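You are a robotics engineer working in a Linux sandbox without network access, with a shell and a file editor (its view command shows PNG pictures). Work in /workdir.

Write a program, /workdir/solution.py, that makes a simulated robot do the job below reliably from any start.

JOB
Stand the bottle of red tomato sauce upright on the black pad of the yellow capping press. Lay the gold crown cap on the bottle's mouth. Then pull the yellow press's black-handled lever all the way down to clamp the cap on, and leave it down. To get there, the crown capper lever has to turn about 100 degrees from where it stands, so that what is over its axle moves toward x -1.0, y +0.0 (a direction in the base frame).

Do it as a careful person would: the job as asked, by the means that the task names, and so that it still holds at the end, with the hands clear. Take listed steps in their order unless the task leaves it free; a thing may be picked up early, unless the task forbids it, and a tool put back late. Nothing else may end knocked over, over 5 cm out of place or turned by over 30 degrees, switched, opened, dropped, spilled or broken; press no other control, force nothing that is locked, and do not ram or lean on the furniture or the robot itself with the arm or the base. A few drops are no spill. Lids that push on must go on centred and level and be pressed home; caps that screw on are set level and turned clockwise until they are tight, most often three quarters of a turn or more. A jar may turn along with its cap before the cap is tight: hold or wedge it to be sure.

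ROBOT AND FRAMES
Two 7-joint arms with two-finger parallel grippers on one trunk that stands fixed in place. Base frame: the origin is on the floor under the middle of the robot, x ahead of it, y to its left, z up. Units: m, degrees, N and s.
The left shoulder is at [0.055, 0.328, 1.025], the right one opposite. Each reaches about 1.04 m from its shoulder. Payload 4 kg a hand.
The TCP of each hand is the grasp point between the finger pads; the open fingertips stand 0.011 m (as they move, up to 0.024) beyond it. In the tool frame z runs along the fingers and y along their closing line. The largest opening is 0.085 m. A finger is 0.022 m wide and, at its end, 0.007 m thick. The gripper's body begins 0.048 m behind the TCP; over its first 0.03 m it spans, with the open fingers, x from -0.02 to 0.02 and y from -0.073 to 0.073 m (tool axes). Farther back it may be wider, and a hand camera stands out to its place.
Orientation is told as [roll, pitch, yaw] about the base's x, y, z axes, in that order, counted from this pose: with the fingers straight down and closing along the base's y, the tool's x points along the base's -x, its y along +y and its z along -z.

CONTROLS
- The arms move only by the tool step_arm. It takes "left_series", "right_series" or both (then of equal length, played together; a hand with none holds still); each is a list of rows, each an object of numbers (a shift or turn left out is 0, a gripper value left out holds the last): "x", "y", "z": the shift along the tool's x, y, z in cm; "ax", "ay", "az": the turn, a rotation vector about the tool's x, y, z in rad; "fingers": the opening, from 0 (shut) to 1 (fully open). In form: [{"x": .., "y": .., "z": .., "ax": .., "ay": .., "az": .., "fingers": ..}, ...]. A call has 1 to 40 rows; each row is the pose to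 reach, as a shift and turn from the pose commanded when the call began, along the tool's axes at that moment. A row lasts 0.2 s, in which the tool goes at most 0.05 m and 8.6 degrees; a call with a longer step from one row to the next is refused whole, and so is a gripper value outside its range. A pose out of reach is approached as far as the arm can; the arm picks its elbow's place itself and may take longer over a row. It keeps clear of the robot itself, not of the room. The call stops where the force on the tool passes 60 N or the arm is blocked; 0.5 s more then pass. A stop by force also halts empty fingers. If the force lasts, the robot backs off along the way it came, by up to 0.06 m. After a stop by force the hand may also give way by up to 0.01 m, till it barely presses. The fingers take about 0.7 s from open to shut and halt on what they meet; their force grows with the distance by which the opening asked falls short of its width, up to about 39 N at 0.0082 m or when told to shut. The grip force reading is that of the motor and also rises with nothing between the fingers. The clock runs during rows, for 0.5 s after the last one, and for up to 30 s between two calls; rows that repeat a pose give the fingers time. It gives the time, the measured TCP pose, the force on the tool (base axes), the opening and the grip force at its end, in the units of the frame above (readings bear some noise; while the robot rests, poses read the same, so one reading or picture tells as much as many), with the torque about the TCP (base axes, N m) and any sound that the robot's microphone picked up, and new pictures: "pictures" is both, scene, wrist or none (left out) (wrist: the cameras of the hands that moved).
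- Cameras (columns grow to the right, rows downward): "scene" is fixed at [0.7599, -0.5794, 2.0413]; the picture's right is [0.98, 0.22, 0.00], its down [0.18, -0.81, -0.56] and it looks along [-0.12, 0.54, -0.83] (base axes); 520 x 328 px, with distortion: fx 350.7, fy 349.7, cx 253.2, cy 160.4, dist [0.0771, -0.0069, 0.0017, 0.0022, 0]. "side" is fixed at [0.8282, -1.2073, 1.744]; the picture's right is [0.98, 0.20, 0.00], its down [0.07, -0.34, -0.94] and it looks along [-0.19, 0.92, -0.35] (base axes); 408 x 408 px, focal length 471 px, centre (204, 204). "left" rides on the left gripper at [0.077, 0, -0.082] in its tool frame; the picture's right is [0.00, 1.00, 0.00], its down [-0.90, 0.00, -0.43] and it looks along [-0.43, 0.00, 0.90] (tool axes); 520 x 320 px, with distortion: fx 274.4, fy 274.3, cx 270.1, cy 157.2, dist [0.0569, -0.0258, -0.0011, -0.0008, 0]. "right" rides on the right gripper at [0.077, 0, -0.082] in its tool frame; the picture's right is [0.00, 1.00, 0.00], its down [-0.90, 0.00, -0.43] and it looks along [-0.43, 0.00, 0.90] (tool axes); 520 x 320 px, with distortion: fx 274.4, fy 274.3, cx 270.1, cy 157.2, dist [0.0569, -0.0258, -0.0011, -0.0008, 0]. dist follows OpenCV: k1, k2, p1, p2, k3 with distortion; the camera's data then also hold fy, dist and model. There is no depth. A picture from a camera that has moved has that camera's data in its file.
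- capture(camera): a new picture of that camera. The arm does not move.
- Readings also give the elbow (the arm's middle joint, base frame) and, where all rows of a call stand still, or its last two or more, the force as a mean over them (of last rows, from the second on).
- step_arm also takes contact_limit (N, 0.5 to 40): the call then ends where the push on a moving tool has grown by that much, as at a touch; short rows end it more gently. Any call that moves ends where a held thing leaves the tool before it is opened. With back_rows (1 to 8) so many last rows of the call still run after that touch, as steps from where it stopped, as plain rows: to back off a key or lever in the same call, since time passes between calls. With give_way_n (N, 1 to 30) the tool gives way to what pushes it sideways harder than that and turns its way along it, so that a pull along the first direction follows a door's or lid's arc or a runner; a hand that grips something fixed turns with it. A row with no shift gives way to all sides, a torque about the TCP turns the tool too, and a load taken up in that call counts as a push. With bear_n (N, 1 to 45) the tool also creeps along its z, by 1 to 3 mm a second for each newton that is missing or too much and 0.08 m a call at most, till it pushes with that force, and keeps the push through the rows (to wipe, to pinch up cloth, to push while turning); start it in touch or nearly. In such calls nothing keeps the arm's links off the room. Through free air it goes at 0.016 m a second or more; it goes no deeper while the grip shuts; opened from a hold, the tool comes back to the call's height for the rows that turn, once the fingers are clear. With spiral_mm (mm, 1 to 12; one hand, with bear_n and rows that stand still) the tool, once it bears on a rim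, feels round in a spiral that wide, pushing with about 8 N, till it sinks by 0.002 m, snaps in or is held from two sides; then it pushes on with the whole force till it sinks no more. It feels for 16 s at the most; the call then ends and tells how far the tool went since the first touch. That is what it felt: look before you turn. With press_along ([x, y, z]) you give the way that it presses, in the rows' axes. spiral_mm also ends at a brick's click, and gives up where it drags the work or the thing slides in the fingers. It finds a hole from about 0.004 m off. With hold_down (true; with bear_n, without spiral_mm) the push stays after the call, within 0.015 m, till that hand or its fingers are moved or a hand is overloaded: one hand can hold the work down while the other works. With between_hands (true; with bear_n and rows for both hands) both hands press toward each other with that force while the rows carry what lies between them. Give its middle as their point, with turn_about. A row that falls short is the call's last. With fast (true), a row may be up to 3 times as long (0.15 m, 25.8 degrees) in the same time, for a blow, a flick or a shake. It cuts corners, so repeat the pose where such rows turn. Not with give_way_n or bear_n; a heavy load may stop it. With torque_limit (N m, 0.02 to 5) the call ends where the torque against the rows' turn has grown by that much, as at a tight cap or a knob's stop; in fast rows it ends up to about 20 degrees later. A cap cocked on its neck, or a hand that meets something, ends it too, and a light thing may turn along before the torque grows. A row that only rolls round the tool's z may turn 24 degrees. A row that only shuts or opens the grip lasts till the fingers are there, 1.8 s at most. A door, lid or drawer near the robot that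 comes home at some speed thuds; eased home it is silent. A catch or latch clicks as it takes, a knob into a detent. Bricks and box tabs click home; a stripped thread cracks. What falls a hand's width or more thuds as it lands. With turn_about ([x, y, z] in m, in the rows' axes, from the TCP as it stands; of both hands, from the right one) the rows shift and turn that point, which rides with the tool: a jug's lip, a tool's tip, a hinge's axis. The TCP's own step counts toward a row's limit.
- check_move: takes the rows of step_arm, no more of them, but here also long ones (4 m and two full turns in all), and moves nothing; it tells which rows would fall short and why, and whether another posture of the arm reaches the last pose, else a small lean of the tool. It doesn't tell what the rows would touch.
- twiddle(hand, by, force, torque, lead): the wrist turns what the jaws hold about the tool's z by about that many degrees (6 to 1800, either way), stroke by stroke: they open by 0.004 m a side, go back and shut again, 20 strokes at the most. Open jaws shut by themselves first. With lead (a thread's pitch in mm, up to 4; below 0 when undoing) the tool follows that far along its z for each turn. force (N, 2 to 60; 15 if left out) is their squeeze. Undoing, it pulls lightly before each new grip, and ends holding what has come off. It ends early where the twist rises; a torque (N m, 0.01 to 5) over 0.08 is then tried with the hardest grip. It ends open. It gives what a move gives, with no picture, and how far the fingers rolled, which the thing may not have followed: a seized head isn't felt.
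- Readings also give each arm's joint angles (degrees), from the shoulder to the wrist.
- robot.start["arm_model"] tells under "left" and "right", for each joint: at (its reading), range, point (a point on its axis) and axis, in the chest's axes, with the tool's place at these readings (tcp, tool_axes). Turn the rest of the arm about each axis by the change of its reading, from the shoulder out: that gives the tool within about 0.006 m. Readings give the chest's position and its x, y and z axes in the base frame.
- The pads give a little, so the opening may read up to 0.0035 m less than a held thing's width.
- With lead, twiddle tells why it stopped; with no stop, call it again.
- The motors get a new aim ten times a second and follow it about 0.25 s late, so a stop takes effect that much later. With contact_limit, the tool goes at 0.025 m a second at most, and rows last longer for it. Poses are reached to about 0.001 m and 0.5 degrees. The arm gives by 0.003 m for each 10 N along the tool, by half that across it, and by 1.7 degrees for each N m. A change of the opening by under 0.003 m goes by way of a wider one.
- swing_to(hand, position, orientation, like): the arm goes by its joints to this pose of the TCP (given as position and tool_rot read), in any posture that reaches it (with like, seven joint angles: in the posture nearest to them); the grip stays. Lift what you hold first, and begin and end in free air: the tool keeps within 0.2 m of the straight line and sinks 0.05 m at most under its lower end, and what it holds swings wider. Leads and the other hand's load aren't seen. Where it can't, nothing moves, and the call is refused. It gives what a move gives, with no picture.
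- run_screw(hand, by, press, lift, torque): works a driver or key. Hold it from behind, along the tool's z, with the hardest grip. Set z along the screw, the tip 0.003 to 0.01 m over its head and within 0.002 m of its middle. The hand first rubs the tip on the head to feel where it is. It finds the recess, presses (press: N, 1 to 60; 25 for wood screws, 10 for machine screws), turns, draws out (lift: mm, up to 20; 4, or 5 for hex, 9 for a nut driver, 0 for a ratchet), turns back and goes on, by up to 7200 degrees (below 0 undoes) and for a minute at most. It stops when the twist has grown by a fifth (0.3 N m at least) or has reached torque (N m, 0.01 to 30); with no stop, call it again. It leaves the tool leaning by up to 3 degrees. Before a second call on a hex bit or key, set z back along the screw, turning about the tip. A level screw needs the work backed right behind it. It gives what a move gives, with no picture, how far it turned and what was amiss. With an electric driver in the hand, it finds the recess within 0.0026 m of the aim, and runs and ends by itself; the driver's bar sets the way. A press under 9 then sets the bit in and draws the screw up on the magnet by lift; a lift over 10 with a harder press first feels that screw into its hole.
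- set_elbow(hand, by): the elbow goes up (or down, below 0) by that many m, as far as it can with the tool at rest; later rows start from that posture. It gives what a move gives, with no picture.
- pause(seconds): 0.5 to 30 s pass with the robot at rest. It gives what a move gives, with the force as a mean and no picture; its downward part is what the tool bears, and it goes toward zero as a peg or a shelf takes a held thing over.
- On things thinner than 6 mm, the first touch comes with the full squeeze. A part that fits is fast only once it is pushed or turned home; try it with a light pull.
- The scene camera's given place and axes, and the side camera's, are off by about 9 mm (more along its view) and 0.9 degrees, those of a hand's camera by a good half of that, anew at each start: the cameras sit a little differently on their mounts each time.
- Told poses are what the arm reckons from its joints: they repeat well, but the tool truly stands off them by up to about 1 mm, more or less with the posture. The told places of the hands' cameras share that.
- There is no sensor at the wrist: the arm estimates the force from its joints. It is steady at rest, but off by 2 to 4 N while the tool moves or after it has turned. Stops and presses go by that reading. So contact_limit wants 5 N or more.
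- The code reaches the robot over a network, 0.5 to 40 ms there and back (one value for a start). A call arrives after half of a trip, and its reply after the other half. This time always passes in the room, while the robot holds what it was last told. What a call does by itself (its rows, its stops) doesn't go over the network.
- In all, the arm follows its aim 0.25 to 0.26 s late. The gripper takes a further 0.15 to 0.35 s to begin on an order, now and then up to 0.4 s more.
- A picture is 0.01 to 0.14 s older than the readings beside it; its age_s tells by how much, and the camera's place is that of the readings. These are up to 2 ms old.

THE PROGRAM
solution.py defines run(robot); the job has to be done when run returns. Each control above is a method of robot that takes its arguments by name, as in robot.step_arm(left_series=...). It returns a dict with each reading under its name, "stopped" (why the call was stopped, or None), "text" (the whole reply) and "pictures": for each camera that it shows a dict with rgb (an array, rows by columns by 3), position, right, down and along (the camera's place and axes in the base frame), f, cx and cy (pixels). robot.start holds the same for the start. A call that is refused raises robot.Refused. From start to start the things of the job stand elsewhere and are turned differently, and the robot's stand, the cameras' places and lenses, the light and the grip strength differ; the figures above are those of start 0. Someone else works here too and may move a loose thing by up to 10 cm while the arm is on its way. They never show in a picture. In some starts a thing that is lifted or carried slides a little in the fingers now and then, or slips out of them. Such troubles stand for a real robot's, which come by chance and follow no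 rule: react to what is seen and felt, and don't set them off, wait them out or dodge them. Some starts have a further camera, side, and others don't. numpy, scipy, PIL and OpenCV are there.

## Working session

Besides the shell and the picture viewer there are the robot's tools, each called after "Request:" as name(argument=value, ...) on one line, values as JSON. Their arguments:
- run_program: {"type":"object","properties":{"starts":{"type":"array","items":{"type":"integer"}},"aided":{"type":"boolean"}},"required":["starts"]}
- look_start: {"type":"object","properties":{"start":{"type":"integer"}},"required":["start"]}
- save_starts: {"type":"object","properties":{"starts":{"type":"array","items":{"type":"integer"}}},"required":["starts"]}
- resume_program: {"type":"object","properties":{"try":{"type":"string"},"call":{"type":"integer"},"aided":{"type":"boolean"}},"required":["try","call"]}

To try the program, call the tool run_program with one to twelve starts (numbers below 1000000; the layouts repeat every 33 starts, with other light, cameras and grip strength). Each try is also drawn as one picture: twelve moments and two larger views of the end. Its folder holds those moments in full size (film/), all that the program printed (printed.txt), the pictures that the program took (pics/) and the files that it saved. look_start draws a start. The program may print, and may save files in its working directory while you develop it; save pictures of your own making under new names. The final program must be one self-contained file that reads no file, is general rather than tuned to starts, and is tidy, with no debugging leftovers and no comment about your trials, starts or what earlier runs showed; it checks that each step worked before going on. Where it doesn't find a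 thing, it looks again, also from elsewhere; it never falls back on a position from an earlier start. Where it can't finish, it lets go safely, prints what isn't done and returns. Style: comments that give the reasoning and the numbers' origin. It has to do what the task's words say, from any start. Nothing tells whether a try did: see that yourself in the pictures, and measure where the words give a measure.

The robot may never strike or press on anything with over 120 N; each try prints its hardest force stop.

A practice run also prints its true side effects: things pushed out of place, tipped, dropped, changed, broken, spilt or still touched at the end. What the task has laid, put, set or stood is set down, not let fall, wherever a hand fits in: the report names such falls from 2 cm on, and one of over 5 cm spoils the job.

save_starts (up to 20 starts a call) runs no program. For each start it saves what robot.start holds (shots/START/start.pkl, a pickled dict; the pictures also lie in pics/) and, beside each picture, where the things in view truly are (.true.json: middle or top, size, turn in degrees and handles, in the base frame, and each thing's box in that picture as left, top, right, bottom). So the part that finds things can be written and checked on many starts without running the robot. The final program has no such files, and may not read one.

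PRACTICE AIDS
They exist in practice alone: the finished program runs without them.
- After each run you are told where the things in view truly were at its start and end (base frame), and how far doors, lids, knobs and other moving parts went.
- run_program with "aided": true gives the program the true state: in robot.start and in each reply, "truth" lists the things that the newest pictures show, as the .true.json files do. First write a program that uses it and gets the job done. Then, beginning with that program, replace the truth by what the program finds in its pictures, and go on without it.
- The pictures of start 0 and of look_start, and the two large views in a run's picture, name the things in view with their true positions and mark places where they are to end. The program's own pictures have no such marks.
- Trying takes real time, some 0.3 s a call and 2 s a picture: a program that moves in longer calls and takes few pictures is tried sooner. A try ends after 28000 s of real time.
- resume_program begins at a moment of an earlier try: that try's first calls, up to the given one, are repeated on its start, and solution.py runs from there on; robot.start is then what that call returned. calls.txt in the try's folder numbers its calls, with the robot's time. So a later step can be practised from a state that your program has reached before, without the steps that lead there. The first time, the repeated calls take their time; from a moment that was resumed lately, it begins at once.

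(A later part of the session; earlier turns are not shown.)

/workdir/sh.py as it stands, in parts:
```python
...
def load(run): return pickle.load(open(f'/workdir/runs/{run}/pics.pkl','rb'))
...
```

```bash
cd /workdir/dev; cat p2_arm.py p5_ways.py
```

```text
# ------------------------------------------------------------------ one arm
class Arm:
    """Plans and makes one arm's moves.  The robot keeps clear of itself only, so
    every move is first checked here against the room."""

    def __init__(self, robot, name, room):
        start = robot.start
        self.robot, self.name, self.room = robot, name, room
        self.chain = Chain(start["arm_model"][name], start["chest position"], start["chest axes"])
        self.shoulder = self.chain.points[1]
        self.other = None
        self.mount = None                  # correction of the camera's told place
        self.random = np.random.default_rng(0)
        self.note(start)
        self.aim = self.pose
        self.home = self.q
        self.resting = self.body()
        self.opening = self.width

    def note(self, reply):
        def reading(key):
            return np.array(reply[f"{self.name}_{key}"], float)
        R = Rotation.from_euler("xyz", reading("tool_rot"), degrees=True).as_matrix() @ TOOL_DOWN
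        self.pose = (reading("position"), R)
        self.q = np.radians(reading("joint angles"))
        self.width = float(reading("grip_width"))
        self.force = reading("contact_force")
        self.stopped = reply.get("stopped")

    # ---- clearances
    def hand_clearance(self, p, R, blocks, opening, pads=True):
        balls = hand_balls(opening)
        if pads:
            balls = np.vstack([balls, pad_balls(opening)])
        centres = p[..., None, :] + balls[:, :3] @ R.swapaxes(-1, -2)
        return (block_distance(self.room.bench.to_bench(centres), blocks) - balls[:, 3]).min(-1)

    def body(self):
        """This arm where it rests while the other one works, as blocks in the base frame."""
        p, R, points, _ = self.chain.forward(self.home[None])
        centres, radii = arm_balls(points)
        balls = list(zip(centres[0], radii))
        balls += [(p[0] + R[0] @ (0.015, 0, z), 0.08) for z in (-0.03, -0.12)]
        return [block(x, y, (z - 0.85 * r, z + 0.85 * r), r) for (x, y, z), r in balls] + self.foot()

    def link_clearance(self, q, blocks):
        """How far the links stay from the room, and the arm from the robot itself."""
        p, R, points, _ = self.chain.forward(q)
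        centres, radii = arm_balls(points)
        room = (block_distance(self.room.bench.to_bench(centres), blocks) - radii).min(1)
        hand = p[:, None] + np.array([(0, 0, -0.03), (0.02, 0, -0.12)]) @ R.swapaxes(1, 2)
        centres, radii = np.concatenate([centres, hand], 1), np.r_[radii, 0.07, 0.08]
        robot = (block_distance(centres, TRUNK + self.other.resting) - radii).min(1)
        own = (block_distance(centres[:, 7:], self.foot()) - radii[7:]).min(1)
        gaps = np.linalg.norm(centres[:, 11:, None] - centres[:, None, :4], axis=-1)
        folded = (gaps - radii[11:, None] - radii[:4]).min((1, 2))
        return np.minimum.reduce([room, robot - 0.01, own, folded])

    def foot(self):
        x, y, _ = self.chain.points[0]
        return [block(x, y, (0.7, self.shoulder[2] + 0.05), 0.055)]

    def free(self, q, blocks):
        """Clearance of the whole arm, for moves through open air."""
        p, R, _, _ = self.chain.forward(q)
        return np.minimum(self.link_clearance(q, blocks),
                          self.hand_clearance(p, R, blocks, self.opening))

    # ---- planning
    def follow(self, q, ways, blocks):
        """Predict how the arm follows each way (equally many poses) from its posture q.
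        Gives the last postures and a merit: 0 is barely possible, 1 is comfortable."""
        merit = np.ones(len(q))
        for k in range(len(ways[0])):
            live = np.flatnonzero(merit > 0)
            if not len(live):
                break
            p, R = (np.array([ways[i][k][j] for i in live]) for j in (0, 1))
            moved, miss = self.chain.solve(q[live], p, R, 4, damping=0.003)
            jump = np.degrees(np.abs(moved - q[live]).max(1))
            bend = np.degrees(moved[:, 3])
            terms = [(self.chain.slack(moved) - 4) / 14,
                     (self.link_clearance(moved, blocks) - 0.012) / 0.04,
                     (bend - 14) / 20,                      # a stretched arm is soft and jerky
                     (32 - jump) / 16, np.where(miss < 0.001, 1.0, -1.0)]
            merit[live] = np.minimum(merit[live], np.minimum.reduce(terms))
            q = q.copy()
            q[live] = moved
        return q, merit

    def postures(self, poses, tries):
        """Several postures for each pose: (index of the pose, posture)."""
        index = np.repeat(np.arange(len(poses)), tries)
        p, R = (np.array([pose[j] for pose in poses])[index] for j in (0, 1))
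        seeds = np.where(self.random.random((len(index), 1)) < 0.5, self.q, self.home)
        seeds = seeds + self.random.normal(size=seeds.shape) * (1.1, 0.5, 1.1, 0.3, 1.1, 0.6, 1.1)
        seeds[::tries] = self.q
        seeds = np.clip(seeds, self.chain.low + 0.2, self.chain.high - 0.2)
        q, _ = self.chain.solve(seeds, p, R, 22, damping=0.04, centring=0.25)
        q, miss = self.chain.solve(q, p, R, 3, damping=0.003)
        return index[miss < 0.0005], q[miss < 0.0005]

    def reaches(self, poses):
        """A quick first test, by the wrist's distance from the shoulder (the two long
        links measure 0.421 and 0.314; the wrist lies 0.3095 behind the TCP)."""
        span = np.linalg.norm([p - 0.3095 * R[:, 2] - self.shoulder for p, R in poses], axis=1)
        return span.max() < 0.73 and span.min() > 0.25

    def choose(self, ways, blocks, bonus, tries):
        """(score, way's index, first posture) for the ways that this arm can follow."""
        index, q = self.postures([way[0] for way in ways], tries)
        if not len(index):
            return []
        _, merit = self.follow(q, [ways[i] for i in index], blocks)
        elbow = self.chain.forward(q)[2][:, 3, 2] - self.shoulder[2]
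        travel = np.linalg.norm(q - self.q, axis=1)
        score = merit - 0.1 * travel + 0.5 * np.minimum(elbow - 0.15, 0) + np.asarray(bonus)[index]
        return [(score[i], index[i], q[i]) for i in np.flatnonzero(merit > 0)]

    def route(self, goal, blocks, margin=0.02):
        """Postures to pass on a clear way from the present one to `goal`, or None.
        Two random trees grow toward each other; then corners are cut."""
        ends = np.array([self.q, goal])
        end_clearance = self.free(ends, blocks)

        def clear_share(a, b):
            count = int(np.abs(b - a).max() / 0.035) + 2
            share = np.linspace(0, 1, count)
            q = a + share[:, None] * (b - a)
            # Near either end the way may be as tight as that end is itself.
            away = np.linalg.norm(q[:, None] - ends, axis=2)
            need = np.minimum(margin, (end_clearance - 0.002 + 0.04 * away).min(1))
            bad = np.flatnonzero(self.free(q, blocks) < need)
            return 1.0 if not len(bad) else share[max(bad[0] - 2, 0)]

        if clear_share(*ends) == 1.0:
            return [goal]
        trees = [[(ends[0], None)], [(ends[1], None)]]

        def grow(tree, target):
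            i = int(np.argmin([np.linalg.norm(q - target) for q, _ in tree]))
            share = clear_share(tree[i][0], target)
            if share > 0:
                tree.append((tree[i][0] + share * (target - tree[i][0]), i))
            return share

        def trace(tree):
            chain, i = [], len(tree) - 1
            while i is not None:
                chain.append(tree[i][0])
                i = tree[i][1]
            return chain

        for k in range(500):
            sample = ends[0] + self.random.random() * (ends[1] - ends[0])
            sample = sample + self.random.normal(size=7) * (0.35 + k / 400)
            sample = np.clip(sample, self.chain.low + 0.1, self.chain.high - 0.1)
            a, b = trees[k % 2], trees[1 - k % 2]
            if grow(a, sample) > 0 and grow(b, a[-1][0]) == 1.0:
                chain = trace(trees[0])[::-1] + trace(trees[1])[1:]
                short, i = [], 0
                while i < len(chain) - 1:
                    i = next((j for j in range(len(chain) - 1, i + 1, -1)
                              if clear_share(chain[i], chain[j]) == 1.0), i + 1)
                    short.append(chain[i])
                return short
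        return None

    # ---- moving
    def swing(self, goal, blocks):
        """Go to a posture through open air.  Each swing_to is kept short, so that it
        stays on the checked way and in the posture meant."""
        stations = self.route(goal, blocks)
        if stations is None:
            return False
        for station in stations:
            start = self.q
            for count in range(int(np.abs(station - start).max() / 1.2) + 1, 30):
                q = start + np.linspace(0, 1, 2 * count + 1)[:, None] * (station - start)
                p = self.chain.forward(q)[0]
                if np.linalg.norm(p[1::2] - (p[:-1:2] + p[2::2]) / 2, axis=1).max() < 0.035:
                    break
            for posture in q[2::2]:
                p, R, _, _ = self.chain.forward(posture[None])
                with warnings.catch_warnings():
                    warnings.simplefilter("ignore")     # level fingers: roll and yaw merge
                    angles = Rotation.from_matrix(R[0] @ TOOL_DOWN).as_euler("xyz", degrees=True)
                try:
                    self.note(self.robot.swing_to(
                        hand=self.name, position=p[0].tolist(), orientation=angles.tolist(),
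                        like=np.degrees(posture).tolist()))
                except self.robot.Refused:
                    return False
                self.aim = (p[0], R[0])
                if self.stopped or np.abs(self.q - posture).max() > 0.3:
                    self.aim = self.pose
                    return False
        return True

    def play(self, poses, opening=None, **options):
        """Move the tool through poses, one a row.  False if the robot stopped early."""
        if opening is not None:
            self.opening = opening
        for first in range(0, len(poses), 40):
            (p0, R0), rows = self.aim, []
            for p, R in poses[first:first + 40]:
                values = np.r_[100 * R0.T @ (p - p0), Rotation.from_matrix(R0.T @ R).as_rotvec()]
                rows.append(dict(zip(("x", "y", "z", "ax", "ay", "az"), values.tolist())))
                if opening is not None:
                    rows[-1]["fingers"] = float(np.clip(opening / MAX_OPENING, 0, 1))
            self.note(self.robot.step_arm(**{f"{self.name}_series": rows}, **options))
            self.aim = (p, R)
            if self.stopped or np.linalg.norm(self.pose[0] - p) > 0.02:
                self.aim = self.pose
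                return False
        return True

    def go(self, pose, step=0.03, degrees=6.0, **options):
        return self.play(through([self.aim, pose], step, degrees), **options)

    def shift(self, offset, step=0.03, **options):
        return self.go((self.aim[0] + offset, self.aim[1]), step, **options)

    def grip(self, opening):
        self.play([self.aim] * 2, opening=opening)

    def rest_force(self):
        """The force on the tool as a mean at rest, which is steadier than one reading."""
        self.note(self.robot.pause(seconds=0.5))
        return self.force

    def look(self):
        return View(self.robot.capture(camera=self.name)["pictures"][self.name], self.mount)

# ------------------------------------------------------------------ ways of the hand
# Each function lists the ways in which a step could be done, as (preference, stations):
# poses of the TCP that are joined by straight moves.  Places are in the bench frame.
ON_PAD = np.array([0.0, 0.0, PAD_TOP])
BOTTLE_GRIP = np.array([0.0, 0.0, 0.005])    # tool frame: where the bottle's axis crosses the pads
BOTTLE_HOLD = 0.100       # height of that grip, just over the bottle's centre of mass
BOTTLE_CARRY = 0.025      # its foot over the bench, so that a slip is a short one
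BOTTLE_STEP = 0.020       # more, to cross the base plate, whose bolts stand 0.016 high
CAP_GRIP = np.array([0.011, 0.0, fingertip(2 * CAP_R)])      # the pads' lowest corner
CAP_OPENING = 0.044
CAP_CARRY = 0.026
HANDLE_GRIP, HANDLE_AT = np.array([0.0, 0.0, 0.006]), 0.245  # from the axle, on its thickest part
HANDLE_OPENING = 0.07


def view_ways(bench, target, azimuths, slants, distances, rolls=(0,)):
    return [(0.0, [bench.pose(*viewing(target, azimuth, slant, distance, roll))])
            for azimuth in azimuths for slant in slants for distance in distances for roll in rolls]


def gate_for(foot):
    """The spot beside the base plate from which the bottle is brought onto the pad: on
    the shortest way that passes the column and all else."""
    def off_plate(points):
        return block_distance(points * (1, 1, 0), BASE_PLATES[:1]) - BOTTLE_R

    if off_plate(foot[None])[0] < 0.016:
        return foot * (1, 1, 0)
    gates = lattice(np.arange(-0.14, 0.17, 0.005), np.arange(-0.13, 0.13, 0.005), 0.0)
    gates = gates[np.abs(off_plate(gates) - 0.016) < 0.003]
    share = np.linspace(0.1, 1, 12)[:, None, None]
    before = block_distance(foot + share * (gates - foot) + 0.005 * UP, FURNITURE + BASE_PLATES)
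    after = block_distance(share * gates + 0.05 * UP, FURNITURE)
    clearance = np.minimum(before, after).min(0) - BOTTLE_R
    length = np.linalg.norm(gates - foot, axis=1) + np.linalg.norm(gates, axis=1)
    return gates[np.argmax(20 * np.minimum(clearance, 0.013) - length)]


def bottle_ways(bench, foot):
    """Stations: far look, near look, grip, lifted, at the gate, raised there, over the
    pad, set down, away.  The fingers are nearly level and hold the body."""
    gate, hold = gate_for(foot), BOTTLE_HOLD * UP
    low = hold + BOTTLE_CARRY * UP
    high = low + (BOTTLE_STEP if foot[2] == 0 else 0.0) * UP
    ways = []
    for tilt in (62, 70, 77):       # steeper meets the palm; flatter, the camera meets the plate
        for take in range(-105, 106, 15):
            for put in range(-45, 61, 15):
                if abs(take - put) > (75 if foot[2] == 0 else 0):
                    continue
                R, S = leaning(take, tilt), leaning(put, tilt)
                share = np.linalg.norm(gate) / (np.linalg.norm(gate) + np.linalg.norm(gate - foot) + 1e-9)
                M = leaning(put + share * (take - put), tilt)
                for back, rise in ((0.16, 0.03), (0.12, 0.07)):
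                    stations = [(foot + hold - back * level(take) + rise * UP, R),
                                (foot + hold - 0.08 * level(take) + 0.015 * UP, R),
                                (foot + hold, R), (foot * (1, 1, 0) + low, R), (gate + low, M),
                                (gate + high, M), (high, S), (ON_PAD + hold, S),
                                (ON_PAD + hold - 0.12 * level(put) + 0.02 * UP, S)]
                    liking = -0.002 * (abs(take - put) + abs(put)) - 0.01 * abs(tilt - 70) - 5 * rise
                    ways.append((liking, [bench.pose(p, T, BOTTLE_GRIP) for p, T in stations]))
    return ways


def cap_taking(cap, take, tilt):
    """Stations: far look, near look, grip."""
    R = leaning(take, tilt)
    return [(cap + 0.10 * UP - 0.04 * level(take), R), (cap + 0.035 * UP, R), (cap + 0.0003 * UP, R)]


def cap_ways(bench, cap, mouth):
    """Stations: those of taking it, lifted, by way of, beside the bottle, risen, over the
    mouth.  Only at 45 degrees or flatter does the hand fit under the bell, and only so
    steep does its camera stay off the bench.  The cap travels low and rises last."""
    ways = []
    for take in range(-100, 121, 10):
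        for put in range(-45, 61, 15):
            if abs(take - put) > 90:
                continue
            R, S = leaning(take, 45), leaning(put, 45)
            lifted = np.r_[cap[:2], max(CAP_CARRY, cap[2] + 0.012)]
            beside = np.r_[mouth[:2], lifted[2]] - 0.11 * level(put)
            vias = [((lifted + beside) / 2, leaning((take + put) / 2, 45))]
            vias += [(lifted - back * level(take), R) for back in (0.1, 0.22)]
            for k, via in enumerate(vias):
                stations = cap_taking(cap, take, 45) + [
                    (lifted, R), via, (beside, S), (np.r_[beside[:2], mouth[2] + 0.012], S),
                    (mouth + 0.008 * UP, S)]
                if via[0][0] > -0.17:       # not out over the bench's edge
                    liking = -0.002 * (abs(take - put) + abs(put)) - 0.1 * k
                    ways.append((liking, [bench.pose(p, T, CAP_GRIP) for p, T in stations]))
    return ways


def cap_sliding_ways(bench, cap, blocks):
    """Stations: look, fingertips on the cap, at the stroke's end, away.  A short stroke
    with the shut fingers brings a cap out of a corner and toward the bench's front."""
    front = np.array([-0.12, CORKER_Y / 2, 0.0])
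    share = np.linspace(0, 1, 8)[:, None]
    strokes = []
    for direction in range(0, 360, 20):
        for length in (0.04, 0.07):
            end = cap + length * level(direction)
            room = block_distance(cap + share * (end - cap) + 0.003 * UP, blocks) - CAP_R
            if room.min() > min(room[0], 0.004) - 0.001 and end[0] > -0.15:
                strokes.append((1.5 * min(room[-1], 0.04) - np.linalg.norm(end - front), end))
    ways = []
    for gain, end in sorted(strokes, key=lambda stroke: -stroke[0])[:6]:
        lead = 0.003 * unit(end - cap)       # the fingertips creep ahead on the cap
        top = (CAP_H + 0.002) * UP
        for azimuth in range(-90, 91, 10):
            for tilt, roll in ((45, 0), (30, 0), (45, 180), (58, 180)):
                R = leaning(azimuth, tilt) @ turn_z(roll)
                corner = np.array([0.011 if roll == 0 else -0.011, 0.0, fingertip(0.0)])
                points = [cap + 0.06 * UP - 0.03 * level(azimuth), cap - lead + top,
                          end + top, end + 0.06 * UP]
                ways.append((10 * gain, [bench.pose(p, R, corner) for p in points]))
    return ways


class Pull:
    """A way to hold the lever's handle through its swing.  The fingers point toward
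    `azimuth`, their tilt goes from the first of `tilts` to the second, and they close
    square to the handle, which turns between the pads as it comes down."""

    def __init__(self, bench, azimuth, tilts, side):
        self.bench, self.azimuth, self.tilts, self.side = bench, azimuth, tilts, side

    def pose(self, angle, back=0.0):
        along = lever_direction(angle)
        fingers = leaning(self.azimuth, np.interp(angle, (0, LEVER_TRAVEL), self.tilts))[:, 2]
        closing = unit(np.cross(along, fingers)) if self.azimuth else np.array([0.0, 1.0, 0.0])
        closing = self.side * closing
        R = np.array([np.cross(closing, fingers), closing, fingers]).T
        return self.bench.pose(LEVER_PIVOT + HANDLE_AT * along - back * fingers, R, HANDLE_GRIP)

    def stations(self, start):
        arc = [self.pose(angle) for angle in np.linspace(start, LEVER_TRAVEL + 3, 10)]
        return [self.pose(start, 0.08)] + arc + [self.pose(LEVER_TRAVEL + 3, 0.08)]
```

```bash
cd /workdir/dev; cat p6_job.py dev_log.py dev_truth.py; cat ../sh.py ../mont.py
```

```text
# ------------------------------------------------------------------ the job
class Job:
    def __init__(self, robot):
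        self.robot = robot
        self.arms = [Arm(robot, name, self) for name in ("left", "right")]
        self.arms[0].other, self.arms[1].other = self.arms[::-1]
        self.working = None       # the one arm that is away from its resting posture
        self.bench = None
        self.bottle = None        # middle of its foot, bench frame
        self.cap = None           # middle of its underside, bench frame
        self.lever = 0.0          # degrees pulled
        self.press_views = []     # (arm, view), for the calibration

    # ---- getting an arm to the work
    def room(self, bottle=True, lever=True, spare=0.0):
        blocks = BASE_PLATES + BOLTS + FURNITURE
        if bottle:
            blocks = blocks + bottle_blocks(self.bottle, spare)
        return blocks + lever_blocks(self.lever) if lever else blocks

    def rank(self, ways, blocks, opening, arms, gap):
        """(score, arm, way's index, first posture), best first, for the ways on which
        the hand stays `gap` clear of the blocks and which an arm can follow."""
        ranking, clearances = [], {}
        for arm in arms:
            near = [i for i, (_, stations) in enumerate(ways) if arm.reaches(stations)]
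            bonus = {}
            for i in near:
                if i not in clearances:
                    poses = ways[i][1][:1] + through(ways[i][1], 0.02, 8.0)
                    p, R = (np.array([pose[j] for pose in poses]) for j in (0, 1))
                    clearances[i] = arm.hand_clearance(p, R, blocks, opening).min()
                if clearances[i] > gap:
                    bonus[i] = ways[i][0] + 50 * min(clearances[i] - gap - 0.012, 0)
            order = sorted(bonus, key=bonus.get, reverse=True)
            found = []
            for first in range(0, len(order), 60):
                batch = order[first:first + 60]
                legs = [list(zip(ways[i][1], ways[i][1][1:])) for i in batch]
                counts = np.max([[steps_between(a, b, 0.06, 12.0) for a, b in leg] for leg in legs], 0)
                tracks = [ways[i][1][:1] + [pose for (a, b), count in zip(leg, counts)
                                            for pose in between(a, b, count)]
                          for i, leg in zip(batch, legs)]
                chosen = arm.choose(tracks, BENCH_TOP + blocks, [bonus[i] for i in batch], 14)
                found += [(score + 0.3 * (arm is self.working), arm, batch[k], q) for score, k, q in chosen]
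                if len(found) >= 40:
                    break
            ranking += found
        return sorted(ranking, key=lambda entry: -entry[0])

    def swing(self, arm, posture):
        """Through open air, if possible wide of a loose bottle, which may have been moved."""
        if self.working not in (None, arm) and not self.park():
            return False
        self.working = arm
        return any(arm.swing(posture, BENCH_TOP + self.room(spare=spare)) for spare in (0.1, 0.0))

    def park(self):
        if self.working and self.swing(self.working, self.working.home):
            self.working = None
        return self.working is None

    def begin(self, ways, blocks, opening=MAX_OPENING, arms=None, gap=0.004):
        """Bring an arm to the first station of the best way: (arm, way's index), or None."""
        ranking = self.rank(ways, blocks, opening, arms or self.arms, gap)
        for _, arm, index, posture in ranking[:1] + ranking[1::max(1, len(ranking) // 6)]:
            if self.swing(arm, posture) and arm.go(ways[index][1][0], opening=opening):
                return arm, index
        return None

    # ---- the press
    def find_press(self):
        pictures = self.robot.start["pictures"]
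        match, pose = max((spot_press(View(pictures[name])) for name in ("scene", "side")
                           if name in pictures), key=lambda found: found[0])
        self.bench = Bench(*pose)
        self.calibrate(min(self.arms, key=lambda arm: np.linalg.norm(arm.shoulder - self.bench.origin)))

    def calibrate(self, arm):
        """Look at the press in well different orientations of the hand."""
        target = np.array([0.0, 0.08, 0.03])
        used = []
        for count in range(4):
            if self.press_views:
                ways = view_ways(self.bench, target, range(-60, 61, 20), (32, 45, 58), (0.44, 0.52),
                                 (0, 90, 180, 270))
            else:
                ways = view_ways(self.bench, target, range(-45, 61, 15), (38, 48), (0.56, 0.62))
            ways = [(min([angle_between(stations[0][1], R) for R in used] + [80]) / 50
                     - np.linalg.norm(stations[0][0] - self.bench.origin), stations)
                    for _, stations in ways]
            if not self.begin(ways, self.room(), arms=[arm], gap=0.03 if self.press_views else 0.08):
                continue
            used.append(arm.pose[1])
            self.press_views.append((arm, arm.look()))
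            self.fit_press()

    def begin_work(self, ways_for, blocks, opening, gap):
        """As begin, for work that needs the arm's camera calibrated: (arm, stations)."""
        ways = ways_for()
        ranking = self.rank(ways, blocks, opening, self.arms, gap)
        if not ranking:
            return None
        arm = ranking[0][1]
        if arm.mount is None:
            self.calibrate(arm)
            ways = ways_for()
        begun = self.begin(ways, blocks, opening, [arm], gap)
        return begun and (arm, ways[begun[1]][1])

    def approach(self, arm, stations, place, measure):
        """Close in on a thing, measuring it anew at each station, for it may be moved
        meanwhile.  Gives how far it is from `place` (base axes), or None after backing
        out if it is no longer about there."""
        shift = np.zeros(3)
        for k, (p, R) in enumerate(stations):
            arrived = k == 0 or arm.go((p + shift, R), step=0.012)
            seen = measure(arm.look(), place + shift @ self.bench.R) if arrived else None
            if seen is None or np.linalg.norm(seen - place) > 0.012:
                for p, R in stations[:k][::-1]:
                    arm.go((p + shift, R))
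                return None
            shift = self.bench.R @ (seen - place)
        arm.go((p + shift, R), step=0.005)
        return shift

    # ---- step 1: the bottle
    def stand_bottle(self):
        for _ in range(7):
            if self.bottle is None:
                self.search_bottle()
            if np.linalg.norm(self.bottle - ON_PAD) < 0.002:
                return
            begun = self.begin_work(lambda: bottle_ways(self.bench, self.bottle),
                                    self.room(bottle=False), MAX_OPENING, 0.004)
            if not begun:
                raise GiveUp("no arm finds a clear way to the bottle")
            arm, stations = begun
            shift = self.approach(arm, stations[:3], self.bottle, self.measure_bottle)
            self.bottle = None
            if shift is not None:
                self.carry_bottle(arm, stations, shift)
        raise GiveUp("the bottle won't stand on the middle of the pad")

    def carry_bottle(self, arm, stations, shift):
        lifted, gate, raised, over, down, away = stations[3:]
        unloaded = arm.rest_force()[2]
        arm.grip(0.0)
        slid = np.zeros(3)
        arrived = False
        for k, (p, R) in enumerate([(lifted[0] + shift, lifted[1]), gate, raised, over]):
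            arrived = self.holds_bottle(arm) and arm.go((p + slid, R), step=0.015, degrees=4.0)
            # The full bottle weighs about 7 N.  If the hand doesn't bear that, the bottle
            # has slid down in the fingers and stands on the bench: lift it anew from there.
            if arrived and k < 2 and unloaded - arm.rest_force()[2] < 2.5:
                self.set_down(arm, BOTTLE_CARRY + slid[2] + 0.005)
                slid[2] = arm.pose[0][2] + BOTTLE_CARRY - p[2]
                arrived = (self.holds_bottle(arm) and slid[2] < 0.04
                           and arm.go((p + slid, R), step=0.015)
                           and unloaded - arm.rest_force()[2] > 2.5)
            if not arrived:
                break
        if self.holds_bottle(arm):
            self.set_down(arm, arm.pose[0][2] - down[0][2] + (0.004 if arrived else 0.015))
        arm.grip(MAX_OPENING)
        retreat = level(heading(arm.pose[1][:, 2]))
        foot = self.bench.to_bench(arm.pose[0] + arm.pose[1] @ BOTTLE_GRIP) * (1, 1, 0)
        arm.shift(-0.12 * retreat + 0.02 * UP, step=0.02)
        self.bottle = self.measure_bottle(arm.look(), self.standing(foot))

    @staticmethod
    def standing(place):
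        """The place at the height of what lies under it."""
        on_plate = block_distance(np.array([[place[0], place[1], 0.0]]), BASE_PLATES)[0] <= 0
        return np.array([place[0], place[1], PAD_TOP if on_plate else 0.0])

    @staticmethod
    def holds_bottle(arm):
        return 0.052 < arm.width < 0.067

    @staticmethod
    def set_down(arm, most):
        """Lower what is held till it touches.  The force reading wanders while the arm
        moves, so a touch counts only if a second try ends at the same height."""
        lowest, last = arm.aim[0][2] - most, None
        for _ in range(5):
            if arm.shift((lowest - arm.aim[0][2]) * UP, step=0.004, contact_limit=6):
                return
            if last is not None and last - arm.pose[0][2] < 0.0015:
                return
            last = arm.pose[0][2]

    # ---- step 2: the cap
    def cap_room(self):
        """The cap may touch the mouth, so the bottle counts a little lower than it is."""
        return self.room(bottle=False) + bottle_blocks(self.bottle - 0.008 * UP)

    def lay_cap(self):
        for _ in range(7):
            if self.cap is None:
                self.search_cap()
            mouth = self.bottle + BOTTLE_H * UP
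            if np.linalg.norm(self.cap - mouth) < 0.002:
                return
            direct = self.rank(cap_ways(self.bench, self.cap, mouth), self.cap_room(), CAP_OPENING, self.arms, 0.002)
            if not direct and self.slide_cap():
                continue
            begun = self.begin_work(lambda: cap_ways(self.bench, self.cap, mouth), self.cap_room(),
                                    CAP_OPENING, 0.002)
            if not begun:
                raise GiveUp("no arm finds a clear way for the cap")
            arm, stations = begun
            if self.take_cap(arm, stations) and self.carry_cap(arm, stations[4:7]):
                self.put_cap_on(arm, stations[6], stations[7])
        raise GiveUp("the cap won't lie on the middle of the bottle's mouth")

    def take_cap(self, arm, stations):
        shift = self.approach(arm, stations[:3], self.cap, self.measure_cap)
        self.cap = None
        if shift is None:
            return False
        arm.grip(0.0)
        arm.look()
        return self.carry_cap(arm, [(stations[3][0] + shift, stations[3][1])])

    def carry_cap(self, arm, stations):
        for pose in stations:
            if not (self.holds_cap(arm) and arm.go(pose, step=0.02, degrees=4.0)):
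                break
        else:
            if self.holds_cap(arm):
                return True
        arm.grip(CAP_OPENING)
        arm.shift(0.04 * UP)
        return False

    @staticmethod
    def holds_cap(arm):
        return 0.024 < arm.width < 0.036

    def put_cap_on(self, arm, beside, over):
        mouth = self.bottle + BOTTLE_H * UP
        arm.look()
        if not self.carry_cap(arm, [over]):
            return
        arm.look()
        arm.shift(-0.0077 * UP, step=0.002)
        arm.look()
        arm.grip(CAP_OPENING)
        arm.look()
        arm.shift(0.008 * UP, step=0.004)
        arm.go(beside, step=0.02)
        self.cap = self.measure_cap(arm.look(), mouth)

    def slide_cap(self):
        begun = self.begin_work(lambda: cap_sliding_ways(self.bench, self.cap, self.room()),
                                self.room(), 0.0, 0.001)
        if not begun:
            return False
        arm, (look, on, end, away) = begun
        shift = self.approach(arm, [look], self.cap, self.measure_cap)
        self.cap = None
        if shift is not None:
            arm.go((on[0] + shift, on[1]), step=0.012)
            # Under 8 N the rubber holds the cap better than the wood does.
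            arm.play([arm.aim] * 5 + through([arm.aim, end], 0.006, 4.0), bear_n=8,
                     press_along=(-UP @ on[1]).tolist())
            arm.aim = arm.pose
            arm.go(away, opening=0.0)
            arm.grip(CAP_OPENING)
            arm.look()
        return True

    # ---- step 3: the lever
    def pull_lever(self):
        pulls = [Pull(self.bench, azimuth, tilts, side) for azimuth in (0, -60, -40, 40, 60, 80)
                 for tilts in ((80, 60), (90, 75), (100, 75), (90, 90), (110, 90)) for side in (1, -1)]
        ways = [(0.3 * (pull.azimuth == 0), pull.stations(self.lever)) for pull in pulls]
        begun = self.begin(ways, self.room(lever=False), HANDLE_OPENING)
        if not begun:
            raise GiveUp("no arm finds a clear way for the lever")
        arm, pull = begun[0], pulls[begun[1]]
        self.pull = pull
        arm.look()
        arm.go(pull.pose(self.lever), step=0.02)
        for end in (45, 85):
            arm.grip(0.0)
            arm.play([pull.pose(a) for a in np.arange(self.lever + 2.5, end + 0.1, 2.5)])
            self.lever = end
            arm.rest_force()
            arm.grip(0.045)
            arm.look()
        arm.grip(0.0)
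        unloaded = arm.rest_force()
        arm.play([pull.pose(a) for a in np.arange(86, 95.1, 1.0)])
        for angle in np.arange(96, 116, 1.0):
            arm.play([pull.pose(angle)])
            push = (arm.rest_force() - unloaded) @ self.bench.R @ lever_direction(angle - 90)
            self.trace(angle, push, arm)
            if angle > 103 and push > 35:
                break
        self.lever = LEVER_TRAVEL
        arm.go(pull.pose(LEVER_TRAVEL))
        arm.grip(HANDLE_OPENING)
        arm.go(pull.pose(LEVER_TRAVEL, 0.08), step=0.02)
        arm.look()

    def run(self):
        self.find_press()
        self.stand_bottle()
        self.lay_cap()
        self.pull_lever()
        self.park()

# ---- development logging
import pickle,time,traceback,sys
np.set_printoptions(precision=4,suppress=True,linewidth=170)
class Logged:
    def __init__(s,robot):
        s.r=robot;s.start=robot.start;s.Refused=robot.Refused;s.truth={t['name']:t for t in robot.start.get('truth',[])};s.pics=[];s.job=None;s.t=0;s.n=0;s.fresh={}
    def __getattr__(s,name):
        f=getattr(s.r,name)
        def g(**k):
            st=[fr.name for fr in traceback.extract_stack()[:-1]];tag='/'.join(n for n in st[st.index('run')+2:] if n not in('play','go','g','<lambda>','<genexpr>'))
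            s.n+=1
            try: r=f(**k)
            except s.Refused as e:
                print('   REFUSED',name,tag,str(e)[:200]);raise
            s.t=r.get('time_s',s.t)
            if r.get('stopped'): print('   STOP #%d t=%.0f'%(s.n,s.t),tag,r['stopped'][:110],[r[a+'_contact_force'] for a in('left','right') if a+'_series' in k])
            if name=='capture':
                s.fresh={t['name']:t for t in r.get('truth',[])};s.truth.update(s.fresh)
                arm=[a for a in s.job.arms if a.name==k['camera']]
                s.pics.append(dict(tag=tag,n=s.n,cam=k['camera'],pic=r['pictures'][k['camera']],truth=dict(s.fresh),pose=arm[0].pose if arm else None,width=arm[0].width if arm else None,mount=arm[0].mount if arm else None,bench=(*s.job.bench.origin[:2],s.job.bench.yaw) if s.job.bench else None))
            return r
        return g
    def dump(s):
        pickle.dump(dict(start=s.start,pics=s.pics),open('pics.pkl','wb'))
def watch(cls,name,show=lambda r:r):
    f=getattr(cls,name)
    def w(self,*a,**k):
        t=time.process_time();r=f(self,*a,**k)
        print('#%d t=%.0f %s -> %s (%.1fs)'%(LOG.n,LOG.t,name,show(r),time.process_time()-t));return r
    setattr(cls,name,w)
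def tb(self,name,dz):
    t=LOG.truth[name];p=self.bench.to_bench(t['centre'])-dz*UP
    if t.get('tilt',0)>3: print('   TILT',name,t['tilt'],p)
    p[2]=min((0,PAD_TOP,PAD_TOP+BOTTLE_H),key=lambda z:abs(z-p[2]));return p
def fit_press(self):
    p=LOG.truth['capper bottle stand'];self.bench=Bench(p['top'][0],p['top'][1],p['yaw']+90);self.press_views[-1][0].mount=np.zeros(6)
Job.fit_press=fit_press
def refresh(self):
    for c in self.robot.start['pictures']:
        if c in('scene','side'): self.robot.capture(camera=c)
def sb(self): refresh(self);self.bottle=tb(self,'sauce bottle',0.11);print('bottle',self.bottle)
def sc(self):
    refresh(self)
    if 'crown cap' not in LOG.truth: raise GiveUp('no truth')
    self.cap=tb(self,'crown cap',0.003);print('cap',self.cap)
    if LOG.truth['crown cap']['tilt']>20: 
        self.begin(view_ways(self.bench,self.cap,range(-60,61,20),(35,50),(0.25,0.35)),self.room());self.working.look();raise GiveUp('flipped')
Job.search_bottle=sb;Job.search_cap=sc
Job.measure_bottle=lambda self,v,near:tb(self,'sauce bottle',0.11)
Job.measure_cap=lambda self,v,near:tb(self,'crown cap',0.003)
Job.trace=lambda self,an,push,arm:print('%d:%.0f'%(an,push),end=' ')
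watch(Job,'measure_bottle');watch(Job,'measure_cap');watch(Job,'begin_work',lambda r:r and r[0].name);watch(Job,'slide_cap');watch(Job,'calibrate');watch(Job,'pull_lever')
_rf=Arm.rest_force
def rf(self):
    f=_rf(self)
    if sys._getframe(1).f_code.co_name=='carry_bottle': print('   force',f,self.width)
    return f
Arm.rest_force=rf
def run(robot):
    global LOG
    LOG=Logged(robot);J=LOG.job=Job(LOG)
    try: J.run();print('pull',J.pull.azimuth,J.pull.tilts,J.pull.side,[(p['truth'].get('crown capper lever',{}).get('now')) for p in LOG.pics[-3:]])
    except GiveUp as e: print('GIVEUP',e)
    finally: LOG.dump()
import pickle,sys,cv2,re
from mont import mont
def load(run): return pickle.load(open(f'/workdir/runs/{run}/pics.pkl','rb'))
if __name__=='__main__':
    pat,cols,scale=sys.argv[1],int(sys.argv[2]),float(sys.argv[3]);ims=[];labs=[]
    for run in sys.argv[4:]:
        for p in load(run)['pics']:
            if re.search(pat,'%s %s #%d;'%(p['tag'],p['cam'],p['n'])):
                im=p['pic']['rgb'][...,::-1].copy()
                if p['pic']['down'][2]>0.3: im=cv2.rotate(im,cv2.ROTATE_180)
                ims.append(im);labs.append('%s #%d %s'%(run[9:],p['n'],p['tag'].replace('/look','')[-30:]))
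    mont(ims,'/workdir/v/a.png',cols,scale,labs)
import sys,cv2,numpy as np
def mont(files,out,cols,scale=1.0,labels=None):
    ims=[]
    for i,f in enumerate(files):
        im=cv2.imread(f) if isinstance(f,str) else f
        if im is None: continue
        im=cv2.resize(im,None,fx=scale,fy=scale,interpolation=cv2.INTER_CUBIC if scale>1 else cv2.INTER_AREA)
        lab=labels[i] if labels else (f[-34:] if isinstance(f,str) else '')
        cv2.putText(im,str(lab),(3,14),0,0.45,(0,255,255),1)
        ims.append(im)
    H=max(i.shape[0] for i in ims);W=max(i.shape[1] for i in ims)
    rows=(len(ims)+cols-1)//cols
    o=np.zeros((rows*H,cols*W,3),np.uint8)
    for k,i in enumerate(ims):
        o[k//cols*H:k//cols*H+i.shape[0],k%cols*W:k%cols*W+i.shape[1]]=i
    cv2.imwrite(out,o)
if __name__=='__main__':
    mont(sys.argv[4:],sys.argv[1],int(sys.argv[2]),float(sys.argv[3]))
```

```bash
cd /workdir; python3 - <<'E'
import pickle
for r in ('010_start1','010_start6','010_start22','010_start30'):
    D=pickle.load(open(f'runs/{r}/pics.pkl','rb'))
    print(r,[(p['n'],p['cam'][0],p['tag'].split('/')[-2][:10] if '/' in p['tag'] else p['tag']) for p in D['pics']][:40])
D=pickle.load(open(f'runs/010_start1/pics.pkl','rb'))
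for t in D['start']['truth']: print(t)
E
python3 sh.py calibrate 2 1.5 010_start6
```

```text
010_start1 [(3, 'r', 'calibrate'), (7, 'r', 'calibrate'), (12, 'r', 'calibrate'), (20, 'r', 'calibrate'), (21, 's', 'sb'), (22, 's', 'sb'), (29, 'r', 'approach'), (31, 'r', 'approach'), (33, 'r', 'approach'), (47, 'r', 'carry_bott'), (48, 's', 'sc'), (49, 's', 'sc'), (59, 'l', 'calibrate'), (62, 'l', 'calibrate'), (66, 'l', 'calibrate'), (70, 'l', 'calibrate'), (79, 'l', 'approach'), (81, 'l', 'approach'), (83, 'l', 'approach'), (86, 'l', 'take_cap'), (91, 'l', 'put_cap_on'), (93, 'l', 'put_cap_on'), (95, 'l', 'put_cap_on'), (97, 'l', 'put_cap_on'), (100, 'l', 'put_cap_on'), (109, 'r', 'pull_lever'), (115, 'r', 'pull_lever'), (120, 'r', 'pull_lever'), (159, 'r', 'pull_lever')]
010_start6 [(3, 'r', 'calibrate'), (6, 'r', 'calibrate'), (14, 'r', 'calibrate'), (21, 'r', 'calibrate'), (22, 's', 'sb'), (23, 's', 'sb'), (29, 'r', 'approach'), (31, 'r', 'approach'), (33, 'r', 'approach'), (47, 'r', 'carry_bott'), (48, 's', 'sc'), (49, 's', 'sc'), (52, 'r', 'approach'), (54, 'r', 'approach'), (56, 'r', 'approach'), (59, 'r', 'take_cap'), (64, 's', 'sc'), (65, 's', 'sc'), (68, 'r', 'approach'), (70, 'r', 'approach'), (72, 'r', 'approach'), (75, 'r', 'take_cap'), (80, 'r', 'put_cap_on'), (82, 'r', 'put_cap_on'), (84, 'r', 'put_cap_on'), (86, 'r', 'put_cap_on'), (89, 'r', 'put_cap_on'), (94, 'r', 'pull_lever'), (100, 'r', 'pull_lever'), (105, 'r', 'pull_lever'), (140, 'r', 'pull_lever')]
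010_start22 [(3, 'l', 'calibrate'), (7, 'l', 'calibrate'), (11, 'l', 'calibrate'), (15, 'l', 'calibrate'), (16, 's', 'sb'), (17, 's', 'sb'), (23, 'l', 'approach'), (25, 'l', 'approach'), (27, 'l', 'approach'), (45, 'l', 'carry_bott'), (50, 'l', 'approach'), (52, 'l', 'approach'), (54, 'l', 'approach'), (68, 'l', 'carry_bott'), (69, 's', 'sc'), (70, 's', 'sc')]
010_start30 [(5, 'r', 'calibrate'), (8, 'r', 'calibrate'), (13, 'r', 'calibrate'), (20, 'r', 'calibrate'), (21, 's', 'sb'), (22, 's', 'sb'), (27, 'r', 'approach'), (29, 'r', 'approach'), (31, 'r', 'approach'), (45, 'r', 'carry_bott'), (49, 'r', 'approach'), (51, 'r', 'approach'), (53, 'r', 'approach'), (67, 'r', 'carry_bott'), (70, 'r', 'approach'), (72, 'r', 'approach'), (74, 'r', 'approach'), (88, 'r', 'carry_bott'), (91, 'r', 'approach'), (93, 'r', 'approach'), (95, 'r', 'approach'), (109, 'r', 'carry_bott'), (112, 'r', 'approach'), (114, 'r', 'approach'), (116, 'r', 'approach'), (130, 'r', 'carry_bott'), (133, 'r', 'approach'), (135, 'r', 'approach'), (137, 'r', 'approach'), (151, 'r', 'carry_bott'), (154, 'r', 'approach'), (156, 'r', 'approach'), (158, 'r', 'approach'), (172, 'r', 'carry_bott')]
{'name': 'sauce bottle', 'centre': [0.616, -0.115, 0.97], 'size': [0.062, 0.062, 0.22], 'yaw': 1.0, 'tilt': 0, 'foot_top_z': [0.86, 1.08]}
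{'name': 'capper bottle stand', 'top': [0.81, -0.089, 0.87], 'size': [0.07, 0.07], 'yaw': -135.0}
{'name': 'crown cap', 'centre': [0.889, 0.22, 0.863], 'size': [0.032, 0.03, 0.006], 'yaw': 128.0, 'tilt': 0, 'foot_top_z': [0.86, 0.866]}
{'name': 'first sauce bottle mouth', 'top': [0.616, -0.115, 1.08], 'size': [0.028, 0.028], 'yaw': 1.0}
{'name': 'crown capper lever', 'centre': [0.817, -0.158, 1.407], 'handles': [[0.827, -0.168, 1.477]], 'moves': 'turns', 'axis': [-0.71, -0.71, 0.0], 'pivot': [0.795, -0.136, 1.252], 'now': 0.0, 'shut_open': [0.0, 105.0]}
{'name': 'brass weight', 'centre': [0.45, -0.379, 0.891], 'size': [0.041, 0.041, 0.062], 'yaw': -135.0, 'tilt': 0, 'foot_top_z': [0.86, 0.922]}
{'name': 'brass weight', 'centre': [0.4, -0.429, 0.883], 'size': [0.031, 0.031, 0.046], 'yaw': -135.0, 'tilt': 0, 'foot_top_z': [0.86, 0.906]}
{'name': 'brass weight', 'centre': [0.361, -0.467, 0.878], 'size': [0.024, 0.024, 0.036], 'yaw': -135.0, 'tilt': 0, 'foot_top_z': [0.86, 0.896]}
{'name': 'brass weight', 'centre': [0.33, -0.499, 0.874], 'size': [0.019, 0.019, 0.029], 'yaw': -135.0, 'tilt': 0, 'foot_top_z': [0.86, 0.889]}
{'name': 'brass weight', 'centre': [0.301, -0.528, 0.871], 'size': [0.014, 0.014, 0.021], 'yaw': -135.0, 'tilt': 0, 'foot_top_z': [0.86, 0.881]}
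{'name': 'left balance pan', 'centre': [0.581, -0.602, 0.966], 'moves': 'slides', 'axis': [0.0, 0.0, -1.0], 'now': 0.0, 'shut_open': [0.0, 0.02]}
{'name': 'bottling bench label drawer', 'centre': [0.369, -0.496, 0.752], 'handles': [[0.27, -0.397, 0.767]], 'moves': 'slides', 'axis': [-0.71, 0.71, 0.0], 'now': 0.0, 'shut_open': [0.0, 0.234]}
{'name': 'balance beam', 'centre': [0.493, -0.691, 0.934], 'moves': 'turns', 'axis': [0.71, -0.71, 0.0], 'pivot': [0.492, -0.69, 0.932], 'now': 0.0, 'shut_open': [0.0, 8.0]}
{'name': 'soap block', 'centre': [0.188, -0.626, 0.879], 'size': [0.085, 0.055, 0.038], 'yaw': -55.0, 'tilt': 0, 'foot_top_z': [0.86, 0.898]}
```

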